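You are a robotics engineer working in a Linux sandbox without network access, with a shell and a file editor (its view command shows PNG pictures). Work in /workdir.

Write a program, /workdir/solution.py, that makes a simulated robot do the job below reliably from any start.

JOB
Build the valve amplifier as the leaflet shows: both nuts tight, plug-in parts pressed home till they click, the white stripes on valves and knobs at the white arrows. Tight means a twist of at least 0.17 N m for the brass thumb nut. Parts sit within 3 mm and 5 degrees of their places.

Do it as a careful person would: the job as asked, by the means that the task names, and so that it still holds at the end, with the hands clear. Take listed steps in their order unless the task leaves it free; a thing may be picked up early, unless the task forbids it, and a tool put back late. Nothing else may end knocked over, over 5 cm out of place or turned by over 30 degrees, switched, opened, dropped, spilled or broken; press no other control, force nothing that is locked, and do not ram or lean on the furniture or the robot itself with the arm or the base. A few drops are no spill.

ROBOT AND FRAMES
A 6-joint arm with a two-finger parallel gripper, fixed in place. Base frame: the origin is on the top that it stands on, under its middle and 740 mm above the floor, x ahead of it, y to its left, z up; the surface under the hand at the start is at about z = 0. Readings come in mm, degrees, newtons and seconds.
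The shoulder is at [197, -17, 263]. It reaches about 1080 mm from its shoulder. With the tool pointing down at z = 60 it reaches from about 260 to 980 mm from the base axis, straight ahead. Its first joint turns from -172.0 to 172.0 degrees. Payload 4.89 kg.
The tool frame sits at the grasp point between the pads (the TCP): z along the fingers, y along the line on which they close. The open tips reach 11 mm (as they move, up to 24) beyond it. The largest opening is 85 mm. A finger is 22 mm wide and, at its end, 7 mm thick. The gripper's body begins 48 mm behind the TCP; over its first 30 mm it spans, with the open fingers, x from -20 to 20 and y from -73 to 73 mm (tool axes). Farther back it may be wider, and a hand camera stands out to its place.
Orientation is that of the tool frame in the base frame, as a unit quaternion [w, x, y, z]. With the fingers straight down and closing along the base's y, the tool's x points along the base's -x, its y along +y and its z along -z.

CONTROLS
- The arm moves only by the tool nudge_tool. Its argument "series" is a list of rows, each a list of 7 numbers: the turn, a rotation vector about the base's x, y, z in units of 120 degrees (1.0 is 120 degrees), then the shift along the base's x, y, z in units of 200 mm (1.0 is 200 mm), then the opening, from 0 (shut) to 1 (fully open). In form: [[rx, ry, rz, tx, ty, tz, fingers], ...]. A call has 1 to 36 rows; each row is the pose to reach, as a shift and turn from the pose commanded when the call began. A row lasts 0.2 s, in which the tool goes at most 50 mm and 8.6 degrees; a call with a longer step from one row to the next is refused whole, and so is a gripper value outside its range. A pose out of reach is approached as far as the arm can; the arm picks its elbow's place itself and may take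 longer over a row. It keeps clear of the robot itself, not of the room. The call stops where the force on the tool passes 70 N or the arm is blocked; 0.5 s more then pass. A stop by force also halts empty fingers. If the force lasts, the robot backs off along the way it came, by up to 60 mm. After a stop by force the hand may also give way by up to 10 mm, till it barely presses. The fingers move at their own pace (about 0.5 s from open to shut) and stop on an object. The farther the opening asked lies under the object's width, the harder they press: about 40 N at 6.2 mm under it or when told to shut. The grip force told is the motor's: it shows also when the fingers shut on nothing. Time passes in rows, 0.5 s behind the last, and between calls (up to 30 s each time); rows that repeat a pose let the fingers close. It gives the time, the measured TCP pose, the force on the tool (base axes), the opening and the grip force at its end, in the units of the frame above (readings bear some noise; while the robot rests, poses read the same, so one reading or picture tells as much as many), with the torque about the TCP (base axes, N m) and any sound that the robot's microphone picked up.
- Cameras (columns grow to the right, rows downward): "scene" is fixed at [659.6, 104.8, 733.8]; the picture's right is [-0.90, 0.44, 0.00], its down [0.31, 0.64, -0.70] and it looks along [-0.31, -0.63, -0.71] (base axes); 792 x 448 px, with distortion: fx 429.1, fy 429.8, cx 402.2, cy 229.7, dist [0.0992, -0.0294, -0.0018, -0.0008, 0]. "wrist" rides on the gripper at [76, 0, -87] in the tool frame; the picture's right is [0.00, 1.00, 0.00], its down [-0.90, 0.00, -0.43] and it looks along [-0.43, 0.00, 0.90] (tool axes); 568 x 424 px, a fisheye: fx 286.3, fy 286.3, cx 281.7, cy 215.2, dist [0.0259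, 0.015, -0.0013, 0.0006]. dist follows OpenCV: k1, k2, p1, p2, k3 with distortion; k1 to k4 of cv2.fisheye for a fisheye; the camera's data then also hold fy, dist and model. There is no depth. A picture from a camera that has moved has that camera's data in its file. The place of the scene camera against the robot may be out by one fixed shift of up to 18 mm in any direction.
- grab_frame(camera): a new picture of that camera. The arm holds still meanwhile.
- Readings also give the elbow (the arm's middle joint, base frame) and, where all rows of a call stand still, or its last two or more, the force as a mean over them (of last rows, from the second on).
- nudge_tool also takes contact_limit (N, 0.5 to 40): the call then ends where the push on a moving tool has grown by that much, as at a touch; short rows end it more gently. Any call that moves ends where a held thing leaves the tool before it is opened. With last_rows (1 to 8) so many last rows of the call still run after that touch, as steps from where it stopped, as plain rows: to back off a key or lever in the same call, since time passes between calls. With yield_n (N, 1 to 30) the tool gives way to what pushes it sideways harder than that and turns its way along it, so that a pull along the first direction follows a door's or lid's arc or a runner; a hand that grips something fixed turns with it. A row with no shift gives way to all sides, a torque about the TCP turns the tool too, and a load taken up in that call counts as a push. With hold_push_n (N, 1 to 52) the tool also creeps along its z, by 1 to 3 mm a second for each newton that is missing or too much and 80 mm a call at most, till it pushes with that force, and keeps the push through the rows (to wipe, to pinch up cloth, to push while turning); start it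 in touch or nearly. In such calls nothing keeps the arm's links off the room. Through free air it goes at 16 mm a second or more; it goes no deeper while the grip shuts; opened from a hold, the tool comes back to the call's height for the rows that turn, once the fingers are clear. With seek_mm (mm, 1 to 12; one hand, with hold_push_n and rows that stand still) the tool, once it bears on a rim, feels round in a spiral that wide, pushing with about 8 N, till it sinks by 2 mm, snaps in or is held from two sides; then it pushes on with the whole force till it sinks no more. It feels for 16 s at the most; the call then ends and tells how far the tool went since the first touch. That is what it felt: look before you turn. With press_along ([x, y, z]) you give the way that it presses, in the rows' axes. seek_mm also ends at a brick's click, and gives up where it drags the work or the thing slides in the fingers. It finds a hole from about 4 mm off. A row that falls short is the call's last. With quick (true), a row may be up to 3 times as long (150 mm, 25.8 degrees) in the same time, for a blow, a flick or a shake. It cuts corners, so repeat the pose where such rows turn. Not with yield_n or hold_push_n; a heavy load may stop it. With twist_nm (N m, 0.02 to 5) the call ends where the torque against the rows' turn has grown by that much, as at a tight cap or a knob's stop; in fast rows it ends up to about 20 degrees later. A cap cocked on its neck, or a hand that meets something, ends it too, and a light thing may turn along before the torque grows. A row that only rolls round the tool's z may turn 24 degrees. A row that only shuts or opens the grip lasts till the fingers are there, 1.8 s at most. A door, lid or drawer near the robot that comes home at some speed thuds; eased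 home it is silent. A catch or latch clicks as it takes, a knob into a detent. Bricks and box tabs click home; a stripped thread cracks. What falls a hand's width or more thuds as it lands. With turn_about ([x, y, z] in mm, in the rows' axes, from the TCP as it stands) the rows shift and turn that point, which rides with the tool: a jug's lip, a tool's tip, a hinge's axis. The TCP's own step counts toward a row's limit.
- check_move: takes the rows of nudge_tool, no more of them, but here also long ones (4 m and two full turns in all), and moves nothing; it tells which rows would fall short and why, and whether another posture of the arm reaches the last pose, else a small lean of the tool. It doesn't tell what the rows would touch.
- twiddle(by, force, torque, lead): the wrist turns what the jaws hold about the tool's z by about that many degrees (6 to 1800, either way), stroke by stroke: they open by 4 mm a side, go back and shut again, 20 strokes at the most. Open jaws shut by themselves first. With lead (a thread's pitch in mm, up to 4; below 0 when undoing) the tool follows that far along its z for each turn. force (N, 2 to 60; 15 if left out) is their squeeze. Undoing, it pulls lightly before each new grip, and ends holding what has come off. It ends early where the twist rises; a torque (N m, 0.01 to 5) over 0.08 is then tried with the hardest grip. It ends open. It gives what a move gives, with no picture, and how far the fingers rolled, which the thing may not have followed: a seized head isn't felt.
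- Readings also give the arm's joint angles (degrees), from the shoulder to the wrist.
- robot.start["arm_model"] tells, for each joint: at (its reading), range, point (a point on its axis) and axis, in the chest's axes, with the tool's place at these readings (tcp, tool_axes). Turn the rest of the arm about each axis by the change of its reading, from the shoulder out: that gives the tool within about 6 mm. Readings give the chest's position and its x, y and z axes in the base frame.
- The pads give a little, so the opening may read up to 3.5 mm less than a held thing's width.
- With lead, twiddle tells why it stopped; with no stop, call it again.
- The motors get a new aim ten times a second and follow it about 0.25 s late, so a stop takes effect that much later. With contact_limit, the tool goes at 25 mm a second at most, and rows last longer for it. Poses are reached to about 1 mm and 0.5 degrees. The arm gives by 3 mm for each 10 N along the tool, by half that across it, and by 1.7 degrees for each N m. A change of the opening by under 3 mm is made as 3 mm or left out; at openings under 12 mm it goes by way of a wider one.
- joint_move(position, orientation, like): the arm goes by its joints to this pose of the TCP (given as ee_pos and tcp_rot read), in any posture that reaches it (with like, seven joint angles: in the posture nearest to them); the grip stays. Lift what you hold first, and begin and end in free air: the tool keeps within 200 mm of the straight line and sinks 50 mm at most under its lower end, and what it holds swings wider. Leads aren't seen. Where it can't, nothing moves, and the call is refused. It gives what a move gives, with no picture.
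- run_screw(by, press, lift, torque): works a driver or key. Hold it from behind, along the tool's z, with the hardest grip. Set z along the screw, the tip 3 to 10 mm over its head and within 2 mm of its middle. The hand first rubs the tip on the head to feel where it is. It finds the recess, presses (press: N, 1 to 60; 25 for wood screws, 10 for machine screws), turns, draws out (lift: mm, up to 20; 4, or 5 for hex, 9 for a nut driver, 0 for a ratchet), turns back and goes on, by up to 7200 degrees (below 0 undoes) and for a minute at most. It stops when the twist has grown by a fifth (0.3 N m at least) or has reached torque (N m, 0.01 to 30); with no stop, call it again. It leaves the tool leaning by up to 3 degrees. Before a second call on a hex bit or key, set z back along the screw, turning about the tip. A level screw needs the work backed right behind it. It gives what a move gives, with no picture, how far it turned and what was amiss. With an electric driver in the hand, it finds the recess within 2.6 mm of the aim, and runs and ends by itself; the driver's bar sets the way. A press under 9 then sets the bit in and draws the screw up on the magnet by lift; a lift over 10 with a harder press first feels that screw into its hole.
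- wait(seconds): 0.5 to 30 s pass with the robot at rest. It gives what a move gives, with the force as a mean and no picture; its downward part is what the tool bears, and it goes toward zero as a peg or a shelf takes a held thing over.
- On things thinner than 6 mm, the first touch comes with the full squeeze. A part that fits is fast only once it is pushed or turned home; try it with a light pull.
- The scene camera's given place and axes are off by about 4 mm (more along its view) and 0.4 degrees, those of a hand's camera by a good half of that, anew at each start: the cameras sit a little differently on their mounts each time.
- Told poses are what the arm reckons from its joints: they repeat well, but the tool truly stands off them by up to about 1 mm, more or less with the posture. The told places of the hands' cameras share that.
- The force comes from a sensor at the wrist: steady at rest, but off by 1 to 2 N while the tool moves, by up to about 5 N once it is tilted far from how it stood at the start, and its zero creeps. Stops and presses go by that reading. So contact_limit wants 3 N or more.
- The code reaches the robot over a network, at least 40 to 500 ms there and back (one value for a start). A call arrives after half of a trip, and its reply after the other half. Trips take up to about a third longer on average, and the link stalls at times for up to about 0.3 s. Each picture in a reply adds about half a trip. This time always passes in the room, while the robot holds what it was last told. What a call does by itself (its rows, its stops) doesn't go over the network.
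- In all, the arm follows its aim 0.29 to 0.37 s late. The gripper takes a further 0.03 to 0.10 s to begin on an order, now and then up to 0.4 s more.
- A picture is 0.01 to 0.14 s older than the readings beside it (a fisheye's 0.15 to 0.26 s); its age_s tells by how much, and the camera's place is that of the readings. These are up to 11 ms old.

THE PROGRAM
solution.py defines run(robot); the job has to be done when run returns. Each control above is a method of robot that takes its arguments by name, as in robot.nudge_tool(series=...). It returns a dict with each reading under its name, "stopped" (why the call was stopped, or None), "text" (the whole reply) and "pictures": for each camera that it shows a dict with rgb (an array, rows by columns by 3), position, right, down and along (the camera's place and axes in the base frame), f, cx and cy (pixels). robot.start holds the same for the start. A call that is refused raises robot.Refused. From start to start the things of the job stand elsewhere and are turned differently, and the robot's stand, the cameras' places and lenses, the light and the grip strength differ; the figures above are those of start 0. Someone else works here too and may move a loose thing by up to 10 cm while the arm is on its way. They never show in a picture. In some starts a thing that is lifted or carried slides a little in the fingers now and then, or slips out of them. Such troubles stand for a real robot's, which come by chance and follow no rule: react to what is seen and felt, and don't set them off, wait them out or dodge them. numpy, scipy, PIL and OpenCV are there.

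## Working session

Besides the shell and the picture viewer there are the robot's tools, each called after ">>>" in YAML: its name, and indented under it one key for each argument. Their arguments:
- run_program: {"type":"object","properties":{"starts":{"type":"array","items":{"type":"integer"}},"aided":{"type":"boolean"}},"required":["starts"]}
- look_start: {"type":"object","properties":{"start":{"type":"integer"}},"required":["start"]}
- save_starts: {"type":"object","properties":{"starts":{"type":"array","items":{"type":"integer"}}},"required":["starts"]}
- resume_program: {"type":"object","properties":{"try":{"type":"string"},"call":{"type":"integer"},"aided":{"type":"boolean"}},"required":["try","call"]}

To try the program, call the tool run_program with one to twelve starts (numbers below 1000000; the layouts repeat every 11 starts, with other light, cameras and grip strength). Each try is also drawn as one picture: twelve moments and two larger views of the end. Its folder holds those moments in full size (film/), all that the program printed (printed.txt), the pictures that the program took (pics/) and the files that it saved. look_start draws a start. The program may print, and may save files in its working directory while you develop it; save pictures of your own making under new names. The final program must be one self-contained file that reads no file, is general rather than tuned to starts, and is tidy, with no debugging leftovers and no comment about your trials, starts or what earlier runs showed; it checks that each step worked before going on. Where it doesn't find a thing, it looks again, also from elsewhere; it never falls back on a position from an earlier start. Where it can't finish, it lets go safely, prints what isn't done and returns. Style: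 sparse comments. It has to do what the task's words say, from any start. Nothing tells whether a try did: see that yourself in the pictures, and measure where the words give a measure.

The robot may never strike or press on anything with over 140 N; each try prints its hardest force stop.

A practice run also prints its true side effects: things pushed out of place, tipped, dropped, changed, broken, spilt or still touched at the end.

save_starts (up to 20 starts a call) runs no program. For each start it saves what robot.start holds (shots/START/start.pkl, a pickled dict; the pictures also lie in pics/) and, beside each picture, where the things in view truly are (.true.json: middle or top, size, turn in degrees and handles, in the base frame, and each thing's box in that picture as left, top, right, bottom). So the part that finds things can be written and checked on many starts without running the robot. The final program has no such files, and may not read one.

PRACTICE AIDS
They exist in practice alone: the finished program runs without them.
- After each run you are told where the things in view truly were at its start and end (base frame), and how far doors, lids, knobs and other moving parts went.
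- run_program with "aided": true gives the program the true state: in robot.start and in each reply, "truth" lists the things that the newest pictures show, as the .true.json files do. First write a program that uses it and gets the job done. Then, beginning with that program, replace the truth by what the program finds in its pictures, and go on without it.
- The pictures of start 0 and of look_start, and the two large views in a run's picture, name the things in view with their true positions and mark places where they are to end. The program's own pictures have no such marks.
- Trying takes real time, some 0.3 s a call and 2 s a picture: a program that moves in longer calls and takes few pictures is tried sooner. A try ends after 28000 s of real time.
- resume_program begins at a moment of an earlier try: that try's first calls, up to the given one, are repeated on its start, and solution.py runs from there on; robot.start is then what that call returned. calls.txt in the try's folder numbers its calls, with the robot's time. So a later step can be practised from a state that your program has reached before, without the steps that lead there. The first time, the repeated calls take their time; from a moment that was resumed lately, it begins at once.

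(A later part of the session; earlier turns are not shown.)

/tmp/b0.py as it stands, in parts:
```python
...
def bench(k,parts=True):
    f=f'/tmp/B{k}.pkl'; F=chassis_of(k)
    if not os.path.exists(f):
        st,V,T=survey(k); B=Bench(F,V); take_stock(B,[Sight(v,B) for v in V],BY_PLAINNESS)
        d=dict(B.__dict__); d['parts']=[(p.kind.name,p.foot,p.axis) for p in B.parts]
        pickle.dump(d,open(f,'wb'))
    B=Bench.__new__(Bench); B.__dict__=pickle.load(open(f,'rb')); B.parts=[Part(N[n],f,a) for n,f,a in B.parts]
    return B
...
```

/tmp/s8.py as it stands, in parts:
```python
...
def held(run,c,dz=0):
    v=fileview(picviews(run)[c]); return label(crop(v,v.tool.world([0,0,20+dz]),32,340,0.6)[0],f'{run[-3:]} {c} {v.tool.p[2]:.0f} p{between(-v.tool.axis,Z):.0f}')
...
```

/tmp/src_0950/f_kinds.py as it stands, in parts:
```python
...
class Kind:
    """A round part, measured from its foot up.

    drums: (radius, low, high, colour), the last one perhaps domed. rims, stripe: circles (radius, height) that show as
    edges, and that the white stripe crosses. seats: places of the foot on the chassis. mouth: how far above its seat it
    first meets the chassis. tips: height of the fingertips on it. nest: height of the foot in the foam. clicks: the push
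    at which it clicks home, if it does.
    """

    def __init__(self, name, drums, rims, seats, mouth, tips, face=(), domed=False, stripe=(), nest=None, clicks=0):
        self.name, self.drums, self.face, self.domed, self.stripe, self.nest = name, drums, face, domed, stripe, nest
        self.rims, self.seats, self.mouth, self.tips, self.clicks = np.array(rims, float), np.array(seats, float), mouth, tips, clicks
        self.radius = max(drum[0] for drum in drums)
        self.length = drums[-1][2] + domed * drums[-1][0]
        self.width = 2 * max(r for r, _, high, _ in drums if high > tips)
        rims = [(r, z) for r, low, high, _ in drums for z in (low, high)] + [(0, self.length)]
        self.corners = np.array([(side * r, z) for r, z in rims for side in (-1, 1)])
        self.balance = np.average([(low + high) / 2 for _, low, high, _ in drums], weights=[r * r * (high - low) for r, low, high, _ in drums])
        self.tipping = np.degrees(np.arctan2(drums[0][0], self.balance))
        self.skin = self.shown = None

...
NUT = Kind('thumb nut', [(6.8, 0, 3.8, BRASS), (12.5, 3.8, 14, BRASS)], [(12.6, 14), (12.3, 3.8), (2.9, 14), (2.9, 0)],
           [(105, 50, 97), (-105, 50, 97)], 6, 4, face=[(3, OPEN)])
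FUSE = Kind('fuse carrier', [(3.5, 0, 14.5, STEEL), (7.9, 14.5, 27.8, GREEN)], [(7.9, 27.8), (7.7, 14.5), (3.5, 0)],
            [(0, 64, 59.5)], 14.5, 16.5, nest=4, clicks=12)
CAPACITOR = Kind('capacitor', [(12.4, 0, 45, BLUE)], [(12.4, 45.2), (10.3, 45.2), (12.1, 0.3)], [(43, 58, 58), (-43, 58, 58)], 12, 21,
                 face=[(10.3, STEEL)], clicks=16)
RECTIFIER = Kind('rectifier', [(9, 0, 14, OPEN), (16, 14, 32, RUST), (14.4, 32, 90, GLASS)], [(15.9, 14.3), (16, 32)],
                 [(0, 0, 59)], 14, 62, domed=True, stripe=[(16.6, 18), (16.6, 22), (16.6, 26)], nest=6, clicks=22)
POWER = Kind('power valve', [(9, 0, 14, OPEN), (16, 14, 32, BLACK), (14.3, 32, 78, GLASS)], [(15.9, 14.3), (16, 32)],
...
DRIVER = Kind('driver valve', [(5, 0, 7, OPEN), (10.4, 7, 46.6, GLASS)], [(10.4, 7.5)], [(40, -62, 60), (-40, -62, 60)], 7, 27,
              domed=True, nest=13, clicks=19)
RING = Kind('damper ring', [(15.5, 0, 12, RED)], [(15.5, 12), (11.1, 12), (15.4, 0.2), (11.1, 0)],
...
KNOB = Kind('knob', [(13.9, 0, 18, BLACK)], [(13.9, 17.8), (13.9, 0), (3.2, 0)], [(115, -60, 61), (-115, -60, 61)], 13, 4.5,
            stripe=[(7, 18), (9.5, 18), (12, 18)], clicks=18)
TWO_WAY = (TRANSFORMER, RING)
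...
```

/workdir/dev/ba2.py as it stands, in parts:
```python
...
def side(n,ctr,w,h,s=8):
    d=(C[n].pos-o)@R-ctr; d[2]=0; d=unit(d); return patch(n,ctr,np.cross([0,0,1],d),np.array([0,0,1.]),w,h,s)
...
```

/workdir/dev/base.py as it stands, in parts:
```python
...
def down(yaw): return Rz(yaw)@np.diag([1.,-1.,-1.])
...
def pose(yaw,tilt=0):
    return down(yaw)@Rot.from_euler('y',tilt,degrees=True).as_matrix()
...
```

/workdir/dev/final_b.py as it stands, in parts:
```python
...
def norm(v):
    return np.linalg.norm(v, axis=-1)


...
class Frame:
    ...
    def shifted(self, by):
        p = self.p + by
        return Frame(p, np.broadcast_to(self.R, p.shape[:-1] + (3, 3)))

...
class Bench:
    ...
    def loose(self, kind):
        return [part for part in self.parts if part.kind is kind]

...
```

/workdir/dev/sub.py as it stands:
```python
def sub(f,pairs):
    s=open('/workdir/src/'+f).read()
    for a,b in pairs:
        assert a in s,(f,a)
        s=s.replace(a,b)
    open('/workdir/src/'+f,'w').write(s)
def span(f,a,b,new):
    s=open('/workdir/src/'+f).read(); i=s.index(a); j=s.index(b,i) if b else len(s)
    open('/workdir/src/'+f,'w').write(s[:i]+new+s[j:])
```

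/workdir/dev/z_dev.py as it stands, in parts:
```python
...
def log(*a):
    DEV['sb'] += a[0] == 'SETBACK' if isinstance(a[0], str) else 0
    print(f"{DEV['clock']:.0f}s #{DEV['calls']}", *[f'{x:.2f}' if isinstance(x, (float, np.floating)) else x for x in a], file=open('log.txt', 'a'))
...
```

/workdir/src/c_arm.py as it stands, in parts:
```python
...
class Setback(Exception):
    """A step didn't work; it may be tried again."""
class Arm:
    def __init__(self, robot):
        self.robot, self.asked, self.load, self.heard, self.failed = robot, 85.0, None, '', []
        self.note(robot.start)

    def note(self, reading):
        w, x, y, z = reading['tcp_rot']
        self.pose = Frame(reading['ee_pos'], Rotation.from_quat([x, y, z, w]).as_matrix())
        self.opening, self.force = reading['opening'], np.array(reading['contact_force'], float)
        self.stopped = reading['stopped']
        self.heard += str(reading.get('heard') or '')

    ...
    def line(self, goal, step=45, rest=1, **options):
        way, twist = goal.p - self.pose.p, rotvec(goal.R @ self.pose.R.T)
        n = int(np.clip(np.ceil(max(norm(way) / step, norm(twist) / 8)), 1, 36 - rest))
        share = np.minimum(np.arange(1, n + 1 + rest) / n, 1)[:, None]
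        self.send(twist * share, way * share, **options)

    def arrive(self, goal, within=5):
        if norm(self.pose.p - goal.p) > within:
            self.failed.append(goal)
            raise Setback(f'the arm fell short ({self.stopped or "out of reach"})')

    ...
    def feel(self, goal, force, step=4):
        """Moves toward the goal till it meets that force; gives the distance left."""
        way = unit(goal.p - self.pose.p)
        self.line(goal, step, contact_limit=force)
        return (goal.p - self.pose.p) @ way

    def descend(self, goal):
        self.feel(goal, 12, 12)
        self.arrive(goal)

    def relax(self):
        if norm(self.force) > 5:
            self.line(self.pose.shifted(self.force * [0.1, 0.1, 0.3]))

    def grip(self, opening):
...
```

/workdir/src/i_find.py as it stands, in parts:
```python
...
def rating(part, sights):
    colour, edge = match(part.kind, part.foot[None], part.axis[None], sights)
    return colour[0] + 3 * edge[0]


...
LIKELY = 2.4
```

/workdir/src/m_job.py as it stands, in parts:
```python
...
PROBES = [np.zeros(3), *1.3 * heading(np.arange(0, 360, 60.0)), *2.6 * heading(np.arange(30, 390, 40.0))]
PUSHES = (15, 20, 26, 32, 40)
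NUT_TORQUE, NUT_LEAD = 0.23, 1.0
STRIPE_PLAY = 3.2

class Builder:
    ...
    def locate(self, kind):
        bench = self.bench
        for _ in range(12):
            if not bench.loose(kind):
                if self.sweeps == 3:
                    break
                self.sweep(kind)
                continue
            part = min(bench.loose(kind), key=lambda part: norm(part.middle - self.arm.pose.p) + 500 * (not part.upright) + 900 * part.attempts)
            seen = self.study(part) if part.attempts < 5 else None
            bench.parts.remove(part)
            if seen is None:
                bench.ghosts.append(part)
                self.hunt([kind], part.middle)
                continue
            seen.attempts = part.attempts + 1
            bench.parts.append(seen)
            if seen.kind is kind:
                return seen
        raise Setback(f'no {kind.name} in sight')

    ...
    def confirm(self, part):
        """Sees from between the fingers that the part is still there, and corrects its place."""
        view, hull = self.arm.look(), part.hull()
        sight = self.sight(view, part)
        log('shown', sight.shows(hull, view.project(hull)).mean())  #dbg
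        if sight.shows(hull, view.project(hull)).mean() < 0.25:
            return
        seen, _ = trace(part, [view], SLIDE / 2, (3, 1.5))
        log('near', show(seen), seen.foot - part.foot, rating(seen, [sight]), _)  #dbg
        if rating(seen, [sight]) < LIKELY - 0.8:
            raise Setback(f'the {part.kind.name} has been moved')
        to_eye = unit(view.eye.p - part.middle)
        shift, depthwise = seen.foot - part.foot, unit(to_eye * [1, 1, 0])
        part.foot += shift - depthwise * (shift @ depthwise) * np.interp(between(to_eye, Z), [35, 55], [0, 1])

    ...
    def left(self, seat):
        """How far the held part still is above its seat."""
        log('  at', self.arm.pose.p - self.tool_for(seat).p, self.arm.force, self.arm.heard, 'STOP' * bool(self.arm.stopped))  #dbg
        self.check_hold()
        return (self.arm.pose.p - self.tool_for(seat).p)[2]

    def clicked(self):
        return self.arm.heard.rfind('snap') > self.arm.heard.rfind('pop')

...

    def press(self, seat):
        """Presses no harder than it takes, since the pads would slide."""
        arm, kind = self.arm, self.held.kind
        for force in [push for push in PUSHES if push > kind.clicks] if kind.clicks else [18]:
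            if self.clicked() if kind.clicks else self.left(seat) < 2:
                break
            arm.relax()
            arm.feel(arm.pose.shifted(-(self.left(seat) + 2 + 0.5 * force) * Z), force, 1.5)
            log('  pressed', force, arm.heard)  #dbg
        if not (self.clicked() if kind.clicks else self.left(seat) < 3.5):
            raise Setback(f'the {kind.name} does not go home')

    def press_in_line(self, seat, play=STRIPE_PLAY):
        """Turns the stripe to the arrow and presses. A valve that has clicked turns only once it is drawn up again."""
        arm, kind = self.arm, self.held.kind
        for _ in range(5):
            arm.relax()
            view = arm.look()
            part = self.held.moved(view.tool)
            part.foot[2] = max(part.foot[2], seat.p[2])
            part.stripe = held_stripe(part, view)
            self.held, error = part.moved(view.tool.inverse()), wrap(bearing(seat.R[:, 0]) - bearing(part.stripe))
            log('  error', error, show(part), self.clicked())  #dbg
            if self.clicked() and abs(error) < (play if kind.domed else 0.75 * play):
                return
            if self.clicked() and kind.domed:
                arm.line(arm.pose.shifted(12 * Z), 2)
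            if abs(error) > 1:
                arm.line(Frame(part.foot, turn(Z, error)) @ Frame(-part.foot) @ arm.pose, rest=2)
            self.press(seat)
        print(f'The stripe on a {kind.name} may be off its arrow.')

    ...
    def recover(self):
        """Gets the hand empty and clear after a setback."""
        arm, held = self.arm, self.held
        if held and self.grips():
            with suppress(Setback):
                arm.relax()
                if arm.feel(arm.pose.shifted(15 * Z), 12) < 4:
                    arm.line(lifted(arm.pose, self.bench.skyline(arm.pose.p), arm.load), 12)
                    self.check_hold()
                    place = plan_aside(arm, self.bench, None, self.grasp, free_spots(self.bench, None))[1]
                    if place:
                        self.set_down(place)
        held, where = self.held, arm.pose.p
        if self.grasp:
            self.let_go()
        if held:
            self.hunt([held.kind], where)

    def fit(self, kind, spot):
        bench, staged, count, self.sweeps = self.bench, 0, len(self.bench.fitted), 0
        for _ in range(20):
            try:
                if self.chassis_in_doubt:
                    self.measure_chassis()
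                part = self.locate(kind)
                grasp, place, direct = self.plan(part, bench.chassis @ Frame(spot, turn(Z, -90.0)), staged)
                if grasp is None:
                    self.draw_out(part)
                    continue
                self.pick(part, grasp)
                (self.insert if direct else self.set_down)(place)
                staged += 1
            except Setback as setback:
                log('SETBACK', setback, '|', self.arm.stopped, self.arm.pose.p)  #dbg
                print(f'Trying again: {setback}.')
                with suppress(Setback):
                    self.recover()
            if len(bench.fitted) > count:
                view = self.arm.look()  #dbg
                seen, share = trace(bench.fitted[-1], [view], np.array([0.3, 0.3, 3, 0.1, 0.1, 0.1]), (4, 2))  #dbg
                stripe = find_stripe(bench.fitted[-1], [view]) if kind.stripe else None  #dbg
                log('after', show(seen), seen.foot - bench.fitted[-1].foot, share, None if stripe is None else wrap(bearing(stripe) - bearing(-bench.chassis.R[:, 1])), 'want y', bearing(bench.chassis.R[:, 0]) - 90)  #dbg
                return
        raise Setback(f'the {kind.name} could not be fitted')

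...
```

```bash
cd /workdir && cat src/e_chassis.py && sed -n 1,84p src/b_kin.py && cat dev/sub.py && cat dev/lib.py
```

```text
# ---------------------------------------------------------------- the chassis

SOCKETS = np.array([(0, 0, 73), (72, -10, 73), (-72, -10, 73), (40, -62, 67), (-40, -62, 67)], float)


def spot_chassis(views):
    """The rough pose of the chassis, by the pattern of its five white sockets."""
    cell, reach = 2.5, 1000
    ticks = np.arange(-reach, reach, cell)
    plane = np.stack([*np.meshgrid(ticks, ticks), np.full((len(ticks),) * 2, 69.0)], -1)
    r = np.hypot(*np.mgrid[-14:15, -14:15]) * cell
    ring, around = [(k / k.sum()).astype(np.float32) for k in ((r > 9) & (r < 17), (r > 24) & (r < 33))]
    best = (0.0, None)
    for view in views:
        whiteness = np.float32(view.rgb.min(-1)) + 25
        top = np.concatenate([sample(whiteness, view.project(band)) for band in np.array_split(plane, 16)])
        seen = cv2.erode(np.uint8(top > 24), np.ones((25, 25), np.uint8))
        top = np.log(top + 1)
        white = np.tanh(np.maximum(cv2.filter2D(top, -1, ring) - cv2.filter2D(top, -1, around), 0) / 0.7) * seen
        rows, cols = np.nonzero(white > 0.4)
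        if not len(rows):
            continue
        for yaw in np.arange(0, 360, 2.0):
            offsets = (SOCKETS @ turn(Z, yaw).T)[:, :2] / cell
            for lead in offsets[[0, 3]]:
                origins = np.c_[cols, rows] - lead
                scores = sample(white, origins[:, None] + offsets).mean(-1)
                i = scores.argmax()
                if scores[i] > best[0]:
                    best = (scores[i], Frame([*(origins[i] * cell - reach), 0], turn(Z, yaw)))
    return best[1]


# Rims on the chassis: x, y, z, radius, and whether the bright side is the inner one.
RIMS = np.array([(*s, r, sign) for s in SOCKETS[:3] for r, sign in ((18.7, 1), (10.45, -1))]
                + [(*s, r, sign) for s in SOCKETS[3:] for r, sign in ((16.16, 1), (6.85, -1))]
                + [(x, 58, 70, r, sign) for x in (-43, 43) for r, sign in ((15.9, 1), (13, -1))])
SOME_RIMS, PLAIN_RIMS = 0.3, 0.6


def fit_chassis(chassis, views, reaches, calibrate=False, covers=()):
    """Fits the chassis to its rims, and with them the camera's mount. Also gives the share of rims that then fit."""
    ring = heading(np.arange(0, 360, 10.0))
    points = (RIMS[:, None, :3] + RIMS[:, None, 3:4] * ring).reshape(-1, 3)
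    outward = (RIMS[:, None, 4:] * ring).reshape(-1, 3)
    state = np.r_[chassis.p[:2], bearing(chassis.R[:, 0]), View.mount if calibrate else []]

    def posed(state):
        if calibrate:
            View.mount = state[3:]
        return Frame([*state[:2], 0], turn(Z, state[2]))

    def misfit(state):
        frame = posed(state)
        return np.concatenate([dot(view.project(frame.world(p)) - pixels, normals) for view, p, pixels, normals in edges]
                              + [state[3:6] * 0.1, state[6:]])

    for reach in reaches:
        frame, edges, total = posed(state), [], 0
        for view in views:
            world = frame.world(points)
            pixels, normals, found = find_edges(view, world, np.cross(Z, outward @ frame.R.T), reach, signed=True)
            in_sight = sample(view.free, view.project(world)) > 0
            for cover in covers:
                line = world + unit(view.eye.p - world) * np.arange(0, 140, 7.0)[:, None, None]
                in_sight &= cover.distance(line).min(0) > 1
            found &= in_sight
            total += in_sight.sum()
            edges.append((view, points[found], pixels[found], normals[found]))
        if total < 60:
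            return chassis, None
        fit = least_squares(misfit, state, loss='cauchy', f_scale=0.12 * reach + 0.1, max_nfev=12)
        state = fit.x
    return posed(state), (np.abs(fit.fun[:len(fit.fun) - len(state) + 3]) < 0.8).sum() / total


def find_chassis(views, guess, calibrate=False, fitted=()):
    """The chassis in views of the whole table, or None. `fitted` are the parts on it as it stood at the guess."""
    views = sorted(views, key=lambda view: between(unit(guess.p - view.eye.p), view.eye.axis))
    for group in (views[:4], views[4:8], views[8:]):
        chassis = spot_chassis(group)
        if chassis:
            covers = [solid for part in fitted for solid in part.moved(chassis @ guess.inverse()).solids()]
            chassis, _ = fit_chassis(chassis, views, (5, 3), covers=covers)
            chassis, share = fit_chassis(chassis, views, (3, 2, 1.5), calibrate, covers)
            log('find chassis', chassis.p, share)  #dbg
            if (share or 0) > SOME_RIMS + 0.1:
                return chassis
            if calibrate:
                View.mount = np.zeros(6)
    return None


def fittings(chassis):
    drums = [(x, y, z, radius) for x, y, z, radius, sign in RIMS if sign > 0] + [(0, 64, 74, 9)]
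    drums += [(side * x, y, z, radius) for side in (-1, 1) for x, y, z, radius in ((105, 50, 103, 3), (105, 50, 80, 8), (115, -60, 74, 3))]
    return [Drum(chassis @ Frame([x, y, 0]), radius, 0, z) for x, y, z, radius in drums]


# ---------------------------------------------------------------- the arm's shape

SHOULDER = np.array([60.0, 0.0, 262.9])
UPPER_ARM, FOREARM, WRIST, HAND = 425.0, 392.0, 100.0, 242.0
JOINT_RANGE = np.array([[-168, 168], [-10, 110], [9, 162], [-64, 271], [12, 168], [-172, 172]], float)
PEDESTAL = Box(Frame([0, 0, 0]), (-130, -215, 0), (148, 132, 105))
POST = Drum(Frame([-95, -168, 0]), 38, 0, 1200)
COLUMN = Drum(Frame([60, 0, 0]), 80, 0, 350)
CAMERA = Frame([75.7, 0, -88.3], np.array([[0, 1, 0], [-0.902, 0, -0.4317], [-0.4317, 0, 0.902]]).T)


def joints(tool):
    """Joint angles for tool poses, elbow up and wrist down."""
    t, x = tool.R[..., 2], tool.R[..., 0]
    centre = tool.p - HAND * t - SHOULDER
    q1 = np.arctan2(centre[..., 1], centre[..., 0]) - np.arcsin(np.clip(134 / norm(centre[..., :2]), -1, 1))
    out = heading(np.degrees(q1))
    lean = np.arctan2(-dot(t, out), -t[..., 2])
    link = np.cos(lean)[..., None] * out - np.sin(lean)[..., None] * Z
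    a, b = dot(centre - WRIST * link, out), (centre - WRIST * link)[..., 2]
    q3 = np.arccos(np.clip((a * a + b * b - UPPER_ARM ** 2 - FOREARM ** 2) / (2 * UPPER_ARM * FOREARM), -1, 1))
    q2 = np.arctan2(a, b) - np.arctan2(FOREARM * np.sin(q3), UPPER_ARM + FOREARM * np.cos(q3))
    q5 = np.arccos(np.clip(dot(t, np.cross(Z, out)), -1, 1))
    q6 = np.arctan2(dot(x, np.cross(link, t)), -dot(x, link))
    return np.degrees(np.stack([q1, q2, q3, q2 + q3 - lean, q5, q6], -1))


def skeleton(q):
    """Tool poses for joint angles, with the elbow, the three wrist points and the sideways direction."""
    _, q2, q3, q4, q5, q6 = np.moveaxis(np.radians(q)[..., None], -2, 0)
    out = heading(q[..., 0])
    side, lean = np.cross(Z, out), q2 + q3 - q4
    elbow = SHOULDER + UPPER_ARM * (np.sin(q2) * out + np.cos(q2) * Z)
    first = elbow + FOREARM * (np.sin(q2 + q3) * out + np.cos(q2 + q3) * Z) + 7 * side
    link = np.cos(lean) * out - np.sin(lean) * Z
    second = first + 127 * side
    third = second + WRIST * link
    t = np.sin(q5) * (-np.cos(lean) * Z - np.sin(lean) * out) + np.cos(q5) * side
    x = -np.cos(q6) * link + np.sin(q6) * np.cross(link, t)
    return Frame(third + HAND * t, np.stack([x, np.cross(t, x), t], -1)), elbow, first, second, third, side


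def tip_reach(opening):
    return np.interp(opening, [0, 12, 25, 40, 55, 70, 85], [23.8, 24.3, 23.9, 22.6, 19.8, 16.2, 10.8])


def hand_balls(opening):
    """The hand as balls (x, y, z, radius) in the tool frame."""
    tip, y = tip_reach(opening), opening / 2
    half = [(x, y + 3.5, tip - z, 3.5) for x in (-7.5, 0, 7.5) for z in (3.5, 10, 17, 24, 31)]
    half += [(x, y + 0.5, tip - 0.5, 0.5) for x in (-10.5, 10.5)] + [(x, y + 6.5, tip - 0.5, 0.5) for x in (-10.5, 10.5)]
    half += [(x, y + 10.5, tip - z, 3.5) for x in (-4, 4) for z in (17, 24, 31)]
    half += [(x, y + out, tip - z, 7) for x in (-6, 6) for out, z in ((8, 42), (17, 49), (25.5, 51))]
    knuckle = np.array([55 + opening / 12, -64 - opening * 0.27])
    half += [(x, *(knuckle * k + np.array([y + 25.5, tip - 51]) * (1 - k)), 8) for x in (-4, 4) for k in (0.25, 0.5, 0.75, 1)]
    half += [(x, (y + 8) * (1 - k) + 13 * k, (tip - 45) * (1 - k) - 78 * k, 7) for x in (-12, 12) for k in (0.1, 0.4)]
    half += [(x, out, -63, 15) for x in (-8, 8) for out in (6, 22)] + [(0, 42, -80, 13), (82, 10, -101, 19), (55, 8, -112, 16)]
    body = [(0, 0, -z, 41) for z in (110, 135, 165, 200)]
    return np.array(half + [(x, -y, z, r) for x, y, z, r in half] + body)


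def clearance(tool, opening, obstacles, load=None):
    """For each pose: the room left by the obstacles, the room left by the robot itself, and the hand's lowest point."""
    q = joints(tool)
    reached, elbow, first, second, third, side = skeleton(q)
    balls = hand_balls(opening) if load is None else np.vstack([hand_balls(opening), load])
    hand, size = tool.world(balls[:, :3]), balls[:, 3]
    wrist = np.stack([first, (first + second) / 2, second, (second + third) / 2, third], 1)
    upper = np.stack([elbow + 138 * side + (SHOULDER - elbow) * k for k in np.arange(0, 0.75, 0.1)], 1)
    fore = np.stack([elbow + (first - elbow) * k for k in np.arange(0, 0.9, 0.14)], 1)
    arm, girth = np.concatenate([wrist, upper, fore], 1), np.array([70, 70, 70, 56, 56] + [64] + [56] * 7 + [64] + [54] * 6)

    def gap(things, centres, radii):
        return (np.min([thing.distance(centres) for thing in things], 0) - radii).min(-1)

    bulky = np.concatenate([hand[:, size > 15], wrist[:, 2:]], 1) - (SHOULDER + 138 * side)[:, None]
    way = unit(elbow - SHOULDER)[:, None]
    off = norm(bulky - np.clip(dot(bulky, way), 0, UPPER_ARM)[..., None] * way) - np.r_[size[size > 15], girth[2:5]]
    room = gap([PEDESTAL, *obstacles], np.concatenate([hand, arm], 1), np.r_[size, girth])
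    ease = np.min([gap([POST, COLUMN], hand, size), gap([POST], arm, girth), gap([COLUMN], wrist, girth[:5]), off.min(-1) - 70], 0)
    inside = ((q > JOINT_RANGE[:, 0]) & (q < JOINT_RANGE[:, 1])).all(-1) & (norm(reached.p - tool.p) < 1)
    return np.array([room, np.where(inside, ease, -99.0), (hand[..., 2] - size).min(-1)])


def sub(f,pairs):
    s=open('/workdir/src/'+f).read()
    for a,b in pairs:
        assert a in s,(f,a)
        s=s.replace(a,b)
    open('/workdir/src/'+f,'w').write(s)
def span(f,a,b,new):
    s=open('/workdir/src/'+f).read(); i=s.index(a); j=s.index(b,i) if b else len(s)
    open('/workdir/src/'+f,'w').write(s[:i]+new+s[j:])
import pickle,glob,json,sys,time,os
for f in sorted(glob.glob('/workdir/src/[a-y]_*.py')): exec(compile(open(f).read(),f,'exec'))
np.set_printoptions(suppress=True,linewidth=200,precision=2)
sys.path.insert(0,'/workdir/dev')
from mont import mont
def shot(k): return pickle.load(open(f'/workdir/shots/{k}/start.pkl','rb'))
def truth(k):
    T=[]
    for f in glob.glob(f'/workdir/shots/*/pics/*.true.json'):
        if int(f.split('/')[3])%11==k%11:
            for t in json.load(open(f))['things']:
                if not any(u['name']==t['name'] and norm(np.subtract(u['centre'],t['centre']))<8 for u in T): T.append(t)
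    return T
def survey(k):
    f=sorted(glob.glob(f'/workdir/runs/01[01]_start{k}/survey.pkl'))[-1]; st,out=pickle.load(open(f,'rb'))
    T=[]
    for tr in [st['truth']]+[o[4] for o in out]:
        for t in tr:
            if not any(u['name']==t['name'] and norm(np.subtract(u['centre'],t['centre']))<8 for u in T): T.append(t)
    return st,[View(o[0],Frame(o[1],o[2]),o[3]) for o in out],T
def oldview(run,n):
    d=pickle.load(open(f'/workdir/runs/{run}/{n}.pkl','rb'))
    return View(d['pictures']['wrist'],Frame(*d['ee']) if 'ee' in d else None,d.get('opening',85))
def crop(v,P,mm,size=260,gamma=0.7):
    P=np.array(P,float); w=unit(P-v.eye.p); a=unit(np.cross(v.eye.R[:,1],w)); b=np.cross(w,a); t=np.linspace(-mm,mm,size)
    m=v.project(P+t[None,:,None]*a+t[:,None,None]*b).astype(np.float32)
    im=(255*(cv2.remap(v.rgb,m,None,cv2.INTER_CUBIC)/255)**gamma).astype(np.uint8)
    def to(Q):
        d=unit(np.asarray(Q)-v.eye.p); q=v.eye.p+d*(dot(P-v.eye.p,w)/(d@w))[...,None]-P
        return (np.stack([q@a,q@b],-1)/mm+1)*(size-1)/2
    return im,to
KN={'ring t':TRANSFORMER,'clamp ':PLATE,'brass ':NUT,'fuse c':FUSE,'blue c':CAPACITOR,'rectif':RECTIFIER,'power ':POWER,'driver':DRIVER,'red da':RING,'black ':KNOB}
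def chassis_of(k):
    p,R,m=pickle.load(open('/workdir/dev/chassis.pkl','rb'))[k]; View.mount=m; return Frame(p,R)
def unpack(t):
    rgb,p,R,K,dist,tp,tR,op=t
    return View(dict(rgb=rgb,position=p,right=R[:,0],down=R[:,1],along=R[:,2],f=K[0,0],fy=K[1,1],cx=K[0,2],cy=K[1,2],dist=dist,model='fisheye'),Frame(tp,tR),op)
def draw(v,p,mm=None,size=300,dots=True):
    k=p.kind; im,to=crop(v,p.middle,mm or np.hypot(k.length/2,k.radius)+4,size); fr,e,_=facing(k,p.foot[None],p.axis[None],v.eye.p); pts,_,sh=[c[0] for c in k.outline(e,48)]
    if dots:
        for q in to(fr[0].world(pts[sh&~k.hidden(pts,e[0])])): cv2.circle(im,np.int32(q*8).tolist(),6,(255,0,255),-1,cv2.LINE_AA,3)
    return im
def runview(run,call):
    L=json.load(open(f'/workdir/runs/{run}/looks.json')); l=min(L,key=lambda l:abs(l['call']-call))
    fs=sorted(glob.glob(f'/workdir/runs/{run}/pics/*_wrist.png'),key=lambda f:int(os.path.basename(f).split('_')[0]))[1:]
    f=fs[L.index(l)]; j=json.load(open(f[:-4]+'.json')); j['rgb']=cv2.imread(f)[...,::-1].copy()
    p,q,o=l['last']; View.mount=np.array(l['mount'])
    v=View(j,Frame(p,Rotation.from_quat([*q[1:],q[0]]).as_matrix()),o); v.truth=l['truth']; v.file=f
    return v
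def runsurvey(run,n=14):
    L=json.load(open(f'/workdir/runs/{run}/looks.json'))
    V=[runview(run,l['call']) for l in L[1:1+n]]; View.mount=np.array(L[n+1]['mount'])
    f=f'/workdir/runs/{run}/log.txt'; f=f if os.path.exists(f) else f'/workdir/runs/{run}/printed.txt'
    import re; line=[l for l in open(f) if re.search(r'#\d+ chassis \[',l)][0]; x=[float(t) for t in re.findall(r'-?\d+\.\d*',line.split('chassis')[1])]
    return Frame([x[0],x[1],0],turn(Z,x[3])),V
def picviews(run):
    """call number -> View for a run of the final build"""
    calls=[int(l.split()[0]) for l in open(f'/workdir/runs/{run}/calls.txt') if 'grab_frame' in l]
    fs=sorted(glob.glob(f'/workdir/runs/{run}/pics/*_wrist.png'),key=lambda f:int(os.path.basename(f).split('_')[0]))[1:]
    return dict(zip(calls,fs))
def fileview(f):
    j=json.load(open(f[:-4]+'.json')); j['rgb']=cv2.imread(f)[...,::-1].copy(); v=View(j)
    v.tool=v.told@CAMERA.inverse(); v.free=v.unhidden(); return v
def label(im,t):
    im=np.ascontiguousarray(im); cv2.putText(im,str(t),(4,16),0,0.5,(0,255,255),1,cv2.LINE_AA); return im
def finalsurvey(run):
    D=picviews(run); cs=sorted(D); View.mount=np.zeros(6); V=[fileview(D[c]) for c in cs[1:15]]
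    g=spot_chassis(V[:7]); ch=find_chassis(V,g,True); return ch,V,D
def saved(run):
    b,m,V=pickle.load(open(f'/tmp/sv_{run}.pkl','rb')); View.mount=m; return b,[unpack(t) for t in V]
RUNS=[os.path.basename(f)[3:-4] for f in sorted(glob.glob('/tmp/sv_*.pkl'))]
```

```bash
cd /workdir && grep -n "clicks\|PUSHES\|arm.force\|self.force" src/*.py | grep -v '#dbg' | cut -c1-170 && python3 - <<'EOF'
exec(open('/workdir/dev/sub.py').read())
sub('c_arm.py',[("""        self.note(robot.start)
""","""        self.note(robot.start)
        self.idle = self.force
"""),
("""    def descend(self, goal):
        self.feel(goal, 12, 12)
        self.arrive(goal)

    def relax(self):
        if norm(self.force) > 5:
            self.line(self.pose.shifted(self.force * [0.1, 0.1, 0.3]))
""","""    def descend(self, goal):
        self.feel(goal, 12, 12)
        self.arrive(goal)
        self.idle = self.force

    @property
    def push(self):
        """What the tool meets, over what it felt in free air as it came down."""
        return self.force - self.idle

    def relax(self):
        if norm(self.push) > 5:
            self.line(self.pose.shifted(self.push * [0.1, 0.1, 0.3]))
""")])
span('m_job.py',"    def press(self, seat):","    def press_in_line",'''    def is_home(self, seat):
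        return self.clicked() if self.held.kind.clicks else self.left(seat) < 2.5

    def press(self, seat):
        """Presses by short steps, no harder than it takes, and gives way to what pushes from the side."""
        arm = self.arm
        for _ in range(24):
            if self.is_home(seat) or self.left(seat) < -4 or arm.push[2] > HARDEST_PUSH:
                break
            arm.line(arm.pose.shifted(arm.push * [0.12, 0.12, 0] - 1.8 * Z), rest=2)
            log('  pressed', arm.push, arm.heard)  #dbg
        if not self.is_home(seat):
            self.chassis_in_doubt = True
            raise Setback(f'the {self.held.kind.name} does not go home')

''')
sub('m_job.py',[("PUSHES = (15, 20, 26, 32, 40)\nNUT_TORQUE, NUT_LEAD = 0.23, 1.0\nSTRIPE_PLAY = 3.2","NUT_TORQUE, NUT_LEAD = 0.23, 1.0\nHARDEST_PUSH, STRIPE_PLAY = 38, 3.2"),
("if arm.feel(arm.pose.shifted(15 * Z), 12) < 4:","if arm.feel(arm.pose.shifted(18 * Z), 12 if held.kind is NUT else 30) < 5:"),
("if rating(seen, [sight]) < LIKELY - 0.8:","if rating(seen, [sight]) < LIKELY - 0.8 * min(part.attempts, 3):"),
("""        for _ in range(20):
            try:
""","""        for _ in range(20):
            if self.sweeps == SWEEPS and not bench.loose(kind):
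                break
            try:
"""),
("if self.sweeps == 3:","if self.sweeps == SWEEPS:"),
("HARDEST_PUSH, STRIPE_PLAY = 38, 3.2","HARDEST_PUSH, STRIPE_PLAY, SWEEPS = 38, 3.2, 3")])
sub('f_kinds.py',[("clicks=12","clicks=True"),("clicks=16","clicks=True"),("clicks=22","clicks=True"),("clicks=19","clicks=True"),("clicks=18","clicks=True"),("clicks=0","clicks=False"),
("""nest: height of the foot in the foam. clicks: the push
    at which it clicks home, if it does.
""","""nest: height of the foot in the foam.
""")])
EOF
./mk.sh; sed -n 1,14p src/f_kinds.py; grep -n "attempts" src/*.py | cut -c1-200
```

```text
src/c_arm.py:15:        self.opening, self.force = reading['opening'], np.array(reading['contact_force'], float)
src/c_arm.py:58:        if norm(self.force) > 5:
src/c_arm.py:59:            self.line(self.pose.shifted(self.force * [0.1, 0.1, 0.3]))
src/f_kinds.py:8:    first meets the chassis. tips: height of the fingertips on it. nest: height of the foot in the foam. clicks: the push
src/f_kinds.py:9:    at which it clicks home, if it does.
src/f_kinds.py:12:    def __init__(self, name, drums, rims, seats, mouth, tips, face=(), domed=False, stripe=(), nest=None, clicks=0):
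src/f_kinds.py:14:        self.rims, self.seats, self.mouth, self.tips, self.clicks = np.array(rims, float), np.array(seats, float), mouth, tips, clicks
src/f_kinds.py:89:            [(0, 64, 59.5)], 14.5, 16.5, nest=4, clicks=12)
src/f_kinds.py:91:                 face=[(10.3, STEEL)], clicks=16)
src/f_kinds.py:93:                 [(0, 0, 59)], 14, 62, domed=True, stripe=[(16.6, 18), (16.6, 22), (16.6, 26)], nest=6, clicks=22)
src/f_kinds.py:95:             [(72, -10, 59), (-72, -10, 59)], 14, 54, domed=True, stripe=RECTIFIER.stripe, nest=6, clicks=22)
src/f_kinds.py:97:              domed=True, nest=13, clicks=19)
src/f_kinds.py:101:            stripe=[(7, 18), (9.5, 18), (12, 18)], clicks=18)
src/m_job.py:4:PUSHES = (15, 20, 26, 32, 40)
src/m_job.py:359:        for force in [push for push in PUSHES if push > kind.clicks] if kind.clicks else [18]:
src/m_job.py:360:            if self.clicked() if kind.clicks else self.left(seat) < 2:
src/m_job.py:365:        if not (self.clicked() if kind.clicks else self.left(seat) < 3.5):
2078 solution.py
# ---------------------------------------------------------------- the parts

class Kind:
    """A round part, measured from its foot up.

    drums: (radius, low, high, colour), the last one perhaps domed. rims, stripe: circles (radius, height) that show as
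    edges, and that the white stripe crosses. seats: places of the foot on the chassis. mouth: how far above its seat it
    first meets the chassis. tips: height of the fingertips on it. nest: height of the foot in the foam. clicks: the push
    at which it clicks home, if it does.
    """

    def __init__(self, name, drums, rims, seats, mouth, tips, face=(), domed=False, stripe=(), nest=None, clicks=0):
        self.name, self.drums, self.face, self.domed, self.stripe, self.nest = name, drums, face, domed, stripe, nest
        self.rims, self.seats, self.mouth, self.tips, self.clicks = np.array(rims, float), np.array(seats, float), mouth, tips, clicks
src/i_find.py:6:        self.stripe, self.attempts = stripe, 0
src/m_job.py:140:            part = min(bench.loose(kind), key=lambda part: norm(part.middle - self.arm.pose.p) + 500 * (not part.upright) + 900 * part.attempts)
src/m_job.py:141:            seen = self.study(part) if part.attempts < 5 else None
src/m_job.py:147:            seen.attempts = part.attempts + 1  File "<stdin>", line 13
    ""","""    def descend(self, goal):
        ^^^^^^^^^^^^^^^^^^^^^^^^^^^^^^^
SyntaxError: invalid syntax. Perhaps you forgot a comma?
```

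```bash
cd /workdir && cat > /tmp/e1.py <<'EOF'
exec(open('/workdir/dev/sub.py').read())
sub('c_arm.py',[("""        self.note(robot.start)
""","""        self.note(robot.start)
        self.idle = self.force
"""),
("""        self.arrive(goal)

    def relax(self):
        if norm(self.force) > 5:
            self.line(self.pose.shifted(self.force * [0.1, 0.1, 0.3]))
""",'''        self.arrive(goal)
        self.idle = self.force

    @property
    def push(self):
        """What the tool meets, over what it felt in free air as it came down."""
        return self.force - self.idle

    def relax(self):
        if norm(self.push) > 5:
            self.line(self.pose.shifted(self.push * [0.1, 0.1, 0.3]))
''')])
span('m_job.py',"    def press(self, seat):","    def press_in_line",'''    def is_home(self, seat):
        return self.clicked() if self.held.kind.clicks else self.left(seat) < 2.5

    def press(self, seat):
        """Presses by short steps, no harder than it takes, and gives way to what pushes from the side."""
        arm = self.arm
        for _ in range(24):
            if self.is_home(seat) or self.left(seat) < -4 or arm.push[2] > HARDEST_PUSH:
                break
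            arm.line(arm.pose.shifted(arm.push * [0.12, 0.12, 0] - 1.8 * Z), rest=2)
            log('  pressed', arm.push, arm.heard)  #dbg
        if not self.is_home(seat):
            self.chassis_in_doubt = True
            raise Setback(f'the {self.held.kind.name} does not go home')

''')
sub('m_job.py',[("PUSHES = (15, 20, 26, 32, 40)\nNUT_TORQUE, NUT_LEAD = 0.23, 1.0\nSTRIPE_PLAY = 3.2","NUT_TORQUE, NUT_LEAD = 0.23, 1.0\nHARDEST_PUSH, STRIPE_PLAY = 38, 3.2"),
("if arm.feel(arm.pose.shifted(15 * Z), 12) < 4:","if arm.feel(arm.pose.shifted(18 * Z), 12 if held.kind is NUT else 30) < 5:"),
("if rating(seen, [sight]) < LIKELY - 0.8:","if rating(seen, [sight]) < LIKELY - 0.8 * min(part.attempts, 3):"),
("""        for _ in range(20):
            try:
""","""        for _ in range(20):
            if self.sweeps == SWEEPS and not bench.loose(kind):
                break
            try:
"""),
("if self.sweeps == 3:","if self.sweeps == SWEEPS:"),
("HARDEST_PUSH, STRIPE_PLAY = 38, 3.2","HARDEST_PUSH, STRIPE_PLAY, SWEEPS = 38, 3.2, 3")])
sub('f_kinds.py',[("clicks=12","clicks=True"),("clicks=16","clicks=True"),("clicks=22","clicks=True"),("clicks=19","clicks=True"),("clicks=18","clicks=True"),("clicks=0","clicks=False"),
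("""nest: height of the foot in the foam. clicks: the push
    at which it clicks home, if it does.
""","""nest: height of the foot in the foam.
""")])
EOF
python3 /tmp/e1.py; ./mk.sh; grep -n "clicks" src/*.py | cut -c1-200
```

```text
2088 solution.py
src/f_kinds.py:11:    def __init__(self, name, drums, rims, seats, mouth, tips, face=(), domed=False, stripe=(), nest=None, clicks=False):
src/f_kinds.py:13:        self.rims, self.seats, self.mouth, self.tips, self.clicks = np.array(rims, float), np.array(seats, float), mouth, tips, clicks
src/f_kinds.py:88:            [(0, 64, 59.5)], 14.5, 16.5, nest=4, clicks=True)
src/f_kinds.py:90:                 face=[(10.3, STEEL)], clicks=True)
src/f_kinds.py:92:                 [(0, 0, 59)], 14, 62, domed=True, stripe=[(16.6, 18), (16.6, 22), (16.6, 26)], nest=6, clicks=True)
src/f_kinds.py:94:             [(72, -10, 59), (-72, -10, 59)], 14, 54, domed=True, stripe=RECTIFIER.stripe, nest=6, clicks=True)
src/f_kinds.py:96:              domed=True, nest=13, clicks=True)
src/f_kinds.py:100:            stripe=[(7, 18), (9.5, 18), (12, 18)], clicks=True)
src/m_job.py:356:        return self.clicked() if self.held.kind.clicks else self.left(seat) < 2.5
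```

>>> run_program:
  starts: [300,301,308,305]

```text
start 300: the program ran to its end; ended at 1713 s after 847 calls; force stops 0; side effects: none; picture: runs/034_start300/film.png
truly, at the start (base frame, mm): amplifier chassis middle [302.0, -440.0, 52.0], turned -4.0 degrees; ring transformer middle [286.0, -991.0, 14.0], turned -159.0 degrees; clamp plate middle [200.0, -595.0, 6.0], turned -110.0 degrees; ring transformer middle [-22.0, -824.0, 14.0], turned -17.0 degrees; clamp plate middle [123.0, -768.0, 6.0], turned 157.0 degrees; red damper ring middle [57.0, -495.0, 6.0], turned 116.0 degrees; red damper ring middle [302.0, -217.0, 6.0], turned -170.0 degrees; brass thumb nut middle [293.0, -579.0, 7.0], turned 68.0 degrees; brass thumb nut middle [322.0, -635.0, 7.0], turned -67.0 degrees; power valve middle [1.0, -274.0, 15.0], turned -174.0 degrees; driver valve middle [243.0, -249.0, 29.0], turned -173.0 degrees; blue capacitor middle [276.0, -695.0, 23.0], turned 167.0 degrees; black knob middle [455.0, -244.0, 9.0], turned 133.0 degrees; power valve middle [126.0, -266.0, 35.0], turned 175.0 degrees; driver valve middle [205.0, -215.0, 42.0], turned 90.0 degrees; blue capacitor middle [51.0, -626.0, 23.0], turned -128.0 degrees
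truly, at the end (base frame, mm): amplifier chassis middle [302.0, -438.0, 52.0], turned -4.0 degrees; ring transformer middle [202.0, -379.0, 72.0], turned 151.0 degrees; clamp plate middle [411.0, -394.0, 91.0], turned -84.0 degrees; ring transformer middle [411.0, -395.0, 72.0], turned 25.0 degrees; clamp plate middle [201.0, -379.0, 91.0], turned 151.0 degrees; red damper ring middle [338.0, -501.0, 73.0], turned 141.0 degrees; red damper ring middle [258.0, -495.0, 73.0], turned 173.0 degrees; brass thumb nut middle [411.0, -394.0, 104.0], turned -97.0 degrees; brass thumb nut middle [201.0, -379.0, 104.0], turned 98.0 degrees; power valve middle [230.0, -441.0, 105.0], turned -5.0 degrees; driver valve middle [338.0, -501.0, 89.0], turned -178.0 degrees; blue capacitor middle [264.0, -375.0, 81.0], turned -148.0 degrees; black knob middle [413.0, -505.0, 70.0], turned -3.0 degrees; power valve middle [374.0, -452.0, 105.0], turned -5.0 degrees; driver valve middle [258.0, -495.0, 89.0], turned 101.0 degrees; blue capacitor middle [350.0, -382.0, 82.0], turned -72.0 degrees
Trying again: the clamp plate slipped out.
Trying again: the capacitor has been moved.

start 301: the program ran to its end; ended at 1679 s after 778 calls; force stops 0; side effects: none; picture: runs/034_start301/film.png
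truly, at the start (base frame, mm): amplifier chassis middle [349.0, -532.0, 52.0], turned -162.0 degrees; ring transformer middle [199.0, -735.0, 14.0], turned -24.0 degrees; clamp plate middle [117.0, -826.0, 6.0], turned -93.0 degrees; ring transformer middle [43.0, -767.0, 14.0], turned -171.0 degrees; clamp plate middle [76.0, -941.0, 6.0], turned 28.0 degrees; red damper ring middle [40.0, -556.0, 6.0], turned 36.0 degrees; red damper ring middle [279.0, -355.0, 6.0], turned -102.0 degrees; brass thumb nut middle [344.0, -716.0, 7.0], turned 18.0 degrees; brass thumb nut middle [288.0, -733.0, 7.0], turned -178.0 degrees; power valve middle [60.0, -293.0, 46.0], turned 180.0 degrees; driver valve middle [205.0, -335.0, 42.0], turned 90.0 degrees; blue capacitor middle [335.0, -845.0, 23.0], turned 144.0 degrees; black knob middle [401.0, -244.0, 9.0], turned 159.0 degrees; power valve middle [137.0, -265.0, 52.0], turned 90.0 degrees; driver valve middle [205.0, -265.0, 42.0], turned 90.0 degrees; blue capacitor middle [191.0, -857.0, 23.0], turned -176.0 degrees
truly, at the end (base frame, mm): amplifier chassis middle [350.0, -532.0, 52.0], turned -162.0 degrees; ring transformer middle [266.0, -613.0, 72.0], turned -51.0 degrees; clamp plate middle [265.0, -613.0, 91.0], turned -89.0 degrees; ring transformer middle [465.0, -549.0, 72.0], turned -168.0 degrees; clamp plate middle [465.0, -548.0, 91.0], turned 46.0 degrees; red damper ring middle [369.0, -463.0, 73.0], turned 71.0 degrees; red damper ring middle [294.0, -488.0, 73.0], turned -99.0 degrees; brass thumb nut middle [266.0, -613.0, 104.0], turned -161.0 degrees; brass thumb nut middle [465.0, -549.0, 104.0], turned 34.0 degrees; power valve middle [416.0, -502.0, 105.0], turned -162.0 degrees; driver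 valve middle [293.0, -487.0, 89.0], turned 108.0 degrees; blue capacitor middle [327.0, -602.0, 81.0], turned -169.0 degrees; black knob middle [222.0, -512.0, 70.0], turned -162.0 degrees; power valve middle [279.0, -546.0, 105.0], turned -162.0 degrees; driver valve middle [369.0, -462.0, 89.0], turned -177.0 degrees; blue capacitor middle [409.0, -575.0, 81.0], turned 157.0 degrees

start 308: the program ran to its end; ended at 1460 s after 694 calls; force stops 0; side effects: none; picture: runs/034_start308/film.png
truly, at the start (base frame, mm): amplifier chassis middle [371.0, -625.0, 52.0], turned -177.0 degrees; ring transformer middle [190.0, -965.0, 14.0], turned -25.0 degrees; clamp plate middle [140.0, -522.0, 6.0], turned -172.0 degrees; ring transformer middle [89.0, -858.0, 14.0], turned -10.0 degrees; clamp plate middle [112.0, -644.0, 6.0], turned -136.0 degrees; red damper ring middle [493.0, -166.0, 6.0], turned -84.0 degrees; red damper ring middle [221.0, -481.0, 6.0], turned 99.0 degrees; brass thumb nut middle [429.0, -784.0, 7.0], turned -50.0 degrees; brass thumb nut middle [238.0, -785.0, 7.0], turned -158.0 degrees; power valve middle [297.0, -472.0, 46.0], turned 20.0 degrees; driver valve middle [255.0, -374.0, 29.0], turned 103.0 degrees; blue capacitor middle [367.0, -868.0, 23.0], turned -78.0 degrees; black knob middle [351.0, -237.0, 9.0], turned 80.0 degrees; power valve middle [209.0, -422.0, 46.0], turned -73.0 degrees; driver valve middle [255.0, -265.0, 42.0], turned 90.0 degrees; blue capacitor middle [219.0, -876.0, 23.0], turned -107.0 degrees
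truly, at the end (base frame, mm): amplifier chassis middle [371.0, -625.0, 52.0], turned -177.0 degrees; ring transformer middle [479.0, -671.0, 72.0], turned 22.0 degrees; clamp plate middle [479.0, -670.0, 92.0], turned -162.0 degrees; ring transformer middle [269.0, -683.0, 72.0], turned 23.0 degrees; clamp plate middle [269.0, -682.0, 92.0], turned -133.0 degrees; red damper ring middle [408.0, -563.0, 73.0], turned -110.0 degrees; red damper ring middle [328.0, -568.0, 73.0], turned 116.0 degrees; brass thumb nut middle [269.0, -683.0, 104.0], turned 134.0 degrees; brass thumb nut middle [479.0, -671.0, 104.0], turned 81.0 degrees; power valve middle [299.0, -621.0, 105.0], turned -178.0 degrees; driver valve middle [328.0, -567.0, 89.0], turned 107.0 degrees; blue capacitor middle [331.0, -687.0, 81.0], turned -45.0 degrees; black knob middle [253.0, -573.0, 70.0], turned -178.0 degrees; power valve middle [443.0, -613.0, 105.0], turned -177.0 degrees; driver valve middle [408.0, -563.0, 89.0], turned 93.0 degrees; blue capacitor middle [417.0, -683.0, 81.0], turned -43.0 degrees
Trying again: the thumb nut has been moved.

start 305: the program ran to its end; ended at 1672 s after 746 calls; force stops 0; side effects: none; picture: runs/034_start305/film.png
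truly, at the start (base frame, mm): amplifier chassis middle [412.0, -522.0, 52.0], turned 176.0 degrees; ring transformer middle [175.0, -726.0, 14.0], turned -34.0 degrees; clamp plate middle [156.0, -535.0, 6.0], turned 180.0 degrees; ring transformer middle [511.0, -752.0, 14.0], turned -177.0 degrees; clamp plate middle [307.0, -734.0, 6.0], turned 142.0 degrees; red damper ring middle [503.0, -258.0, 6.0], turned 79.0 degrees; red damper ring middle [373.0, -353.0, 6.0], turned -49.0 degrees; brass thumb nut middle [343.0, -667.0, 7.0], turned 52.0 degrees; brass thumb nut middle [423.0, -719.0, 7.0], turned 176.0 degrees; power valve middle [72.0, -258.0, 15.0], turned 95.0 degrees; driver valve middle [341.0, -378.0, 29.0], turned -152.0 degrees; blue capacitor middle [199.0, -972.0, 23.0], turned -159.0 degrees; black knob middle [411.0, -246.0, 9.0], turned 114.0 degrees; power valve middle [182.0, -203.0, 52.0], turned 85.0 degrees; driver valve middle [250.0, -209.0, 42.0], turned 85.0 degrees; blue capacitor middle [312.0, -864.0, 23.0], turned 158.0 degrees
truly, at the end (base frame, mm): amplifier chassis middle [412.0, -522.0, 52.0], turned 176.0 degrees; ring transformer middle [513.0, -582.0, 72.0], turned 8.0 degrees; clamp plate middle [514.0, -582.0, 92.0], turned -155.0 degrees; ring transformer middle [304.0, -566.0, 72.0], turned -167.0 degrees; clamp plate middle [304.0, -566.0, 92.0], turned 147.0 degrees; red damper ring middle [457.0, -466.0, 73.0], turned 45.0 degrees; red damper ring middle [377.0, -459.0, 73.0], turned -87.0 degrees; brass thumb nut middle [513.0, -582.0, 104.0], turned -92.0 degrees; brass thumb nut middle [304.0, -566.0, 104.0], turned 5.0 degrees; power valve middle [485.0, -519.0, 105.0], turned 175.0 degrees; driver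 valve middle [377.0, -459.0, 89.0], turned -156.0 degrees; blue capacitor middle [450.0, -585.0, 81.0], turned -118.0 degrees; black knob middle [302.0, -455.0, 70.0], turned 175.0 degrees; power valve middle [341.0, -508.0, 105.0], turned 175.0 degrees; driver valve middle [457.0, -465.0, 89.0], turned -142.0 degrees; blue capacitor middle [365.0, -578.0, 81.0], turned -176.0 degrees
Trying again: the damper ring slipped out.
```

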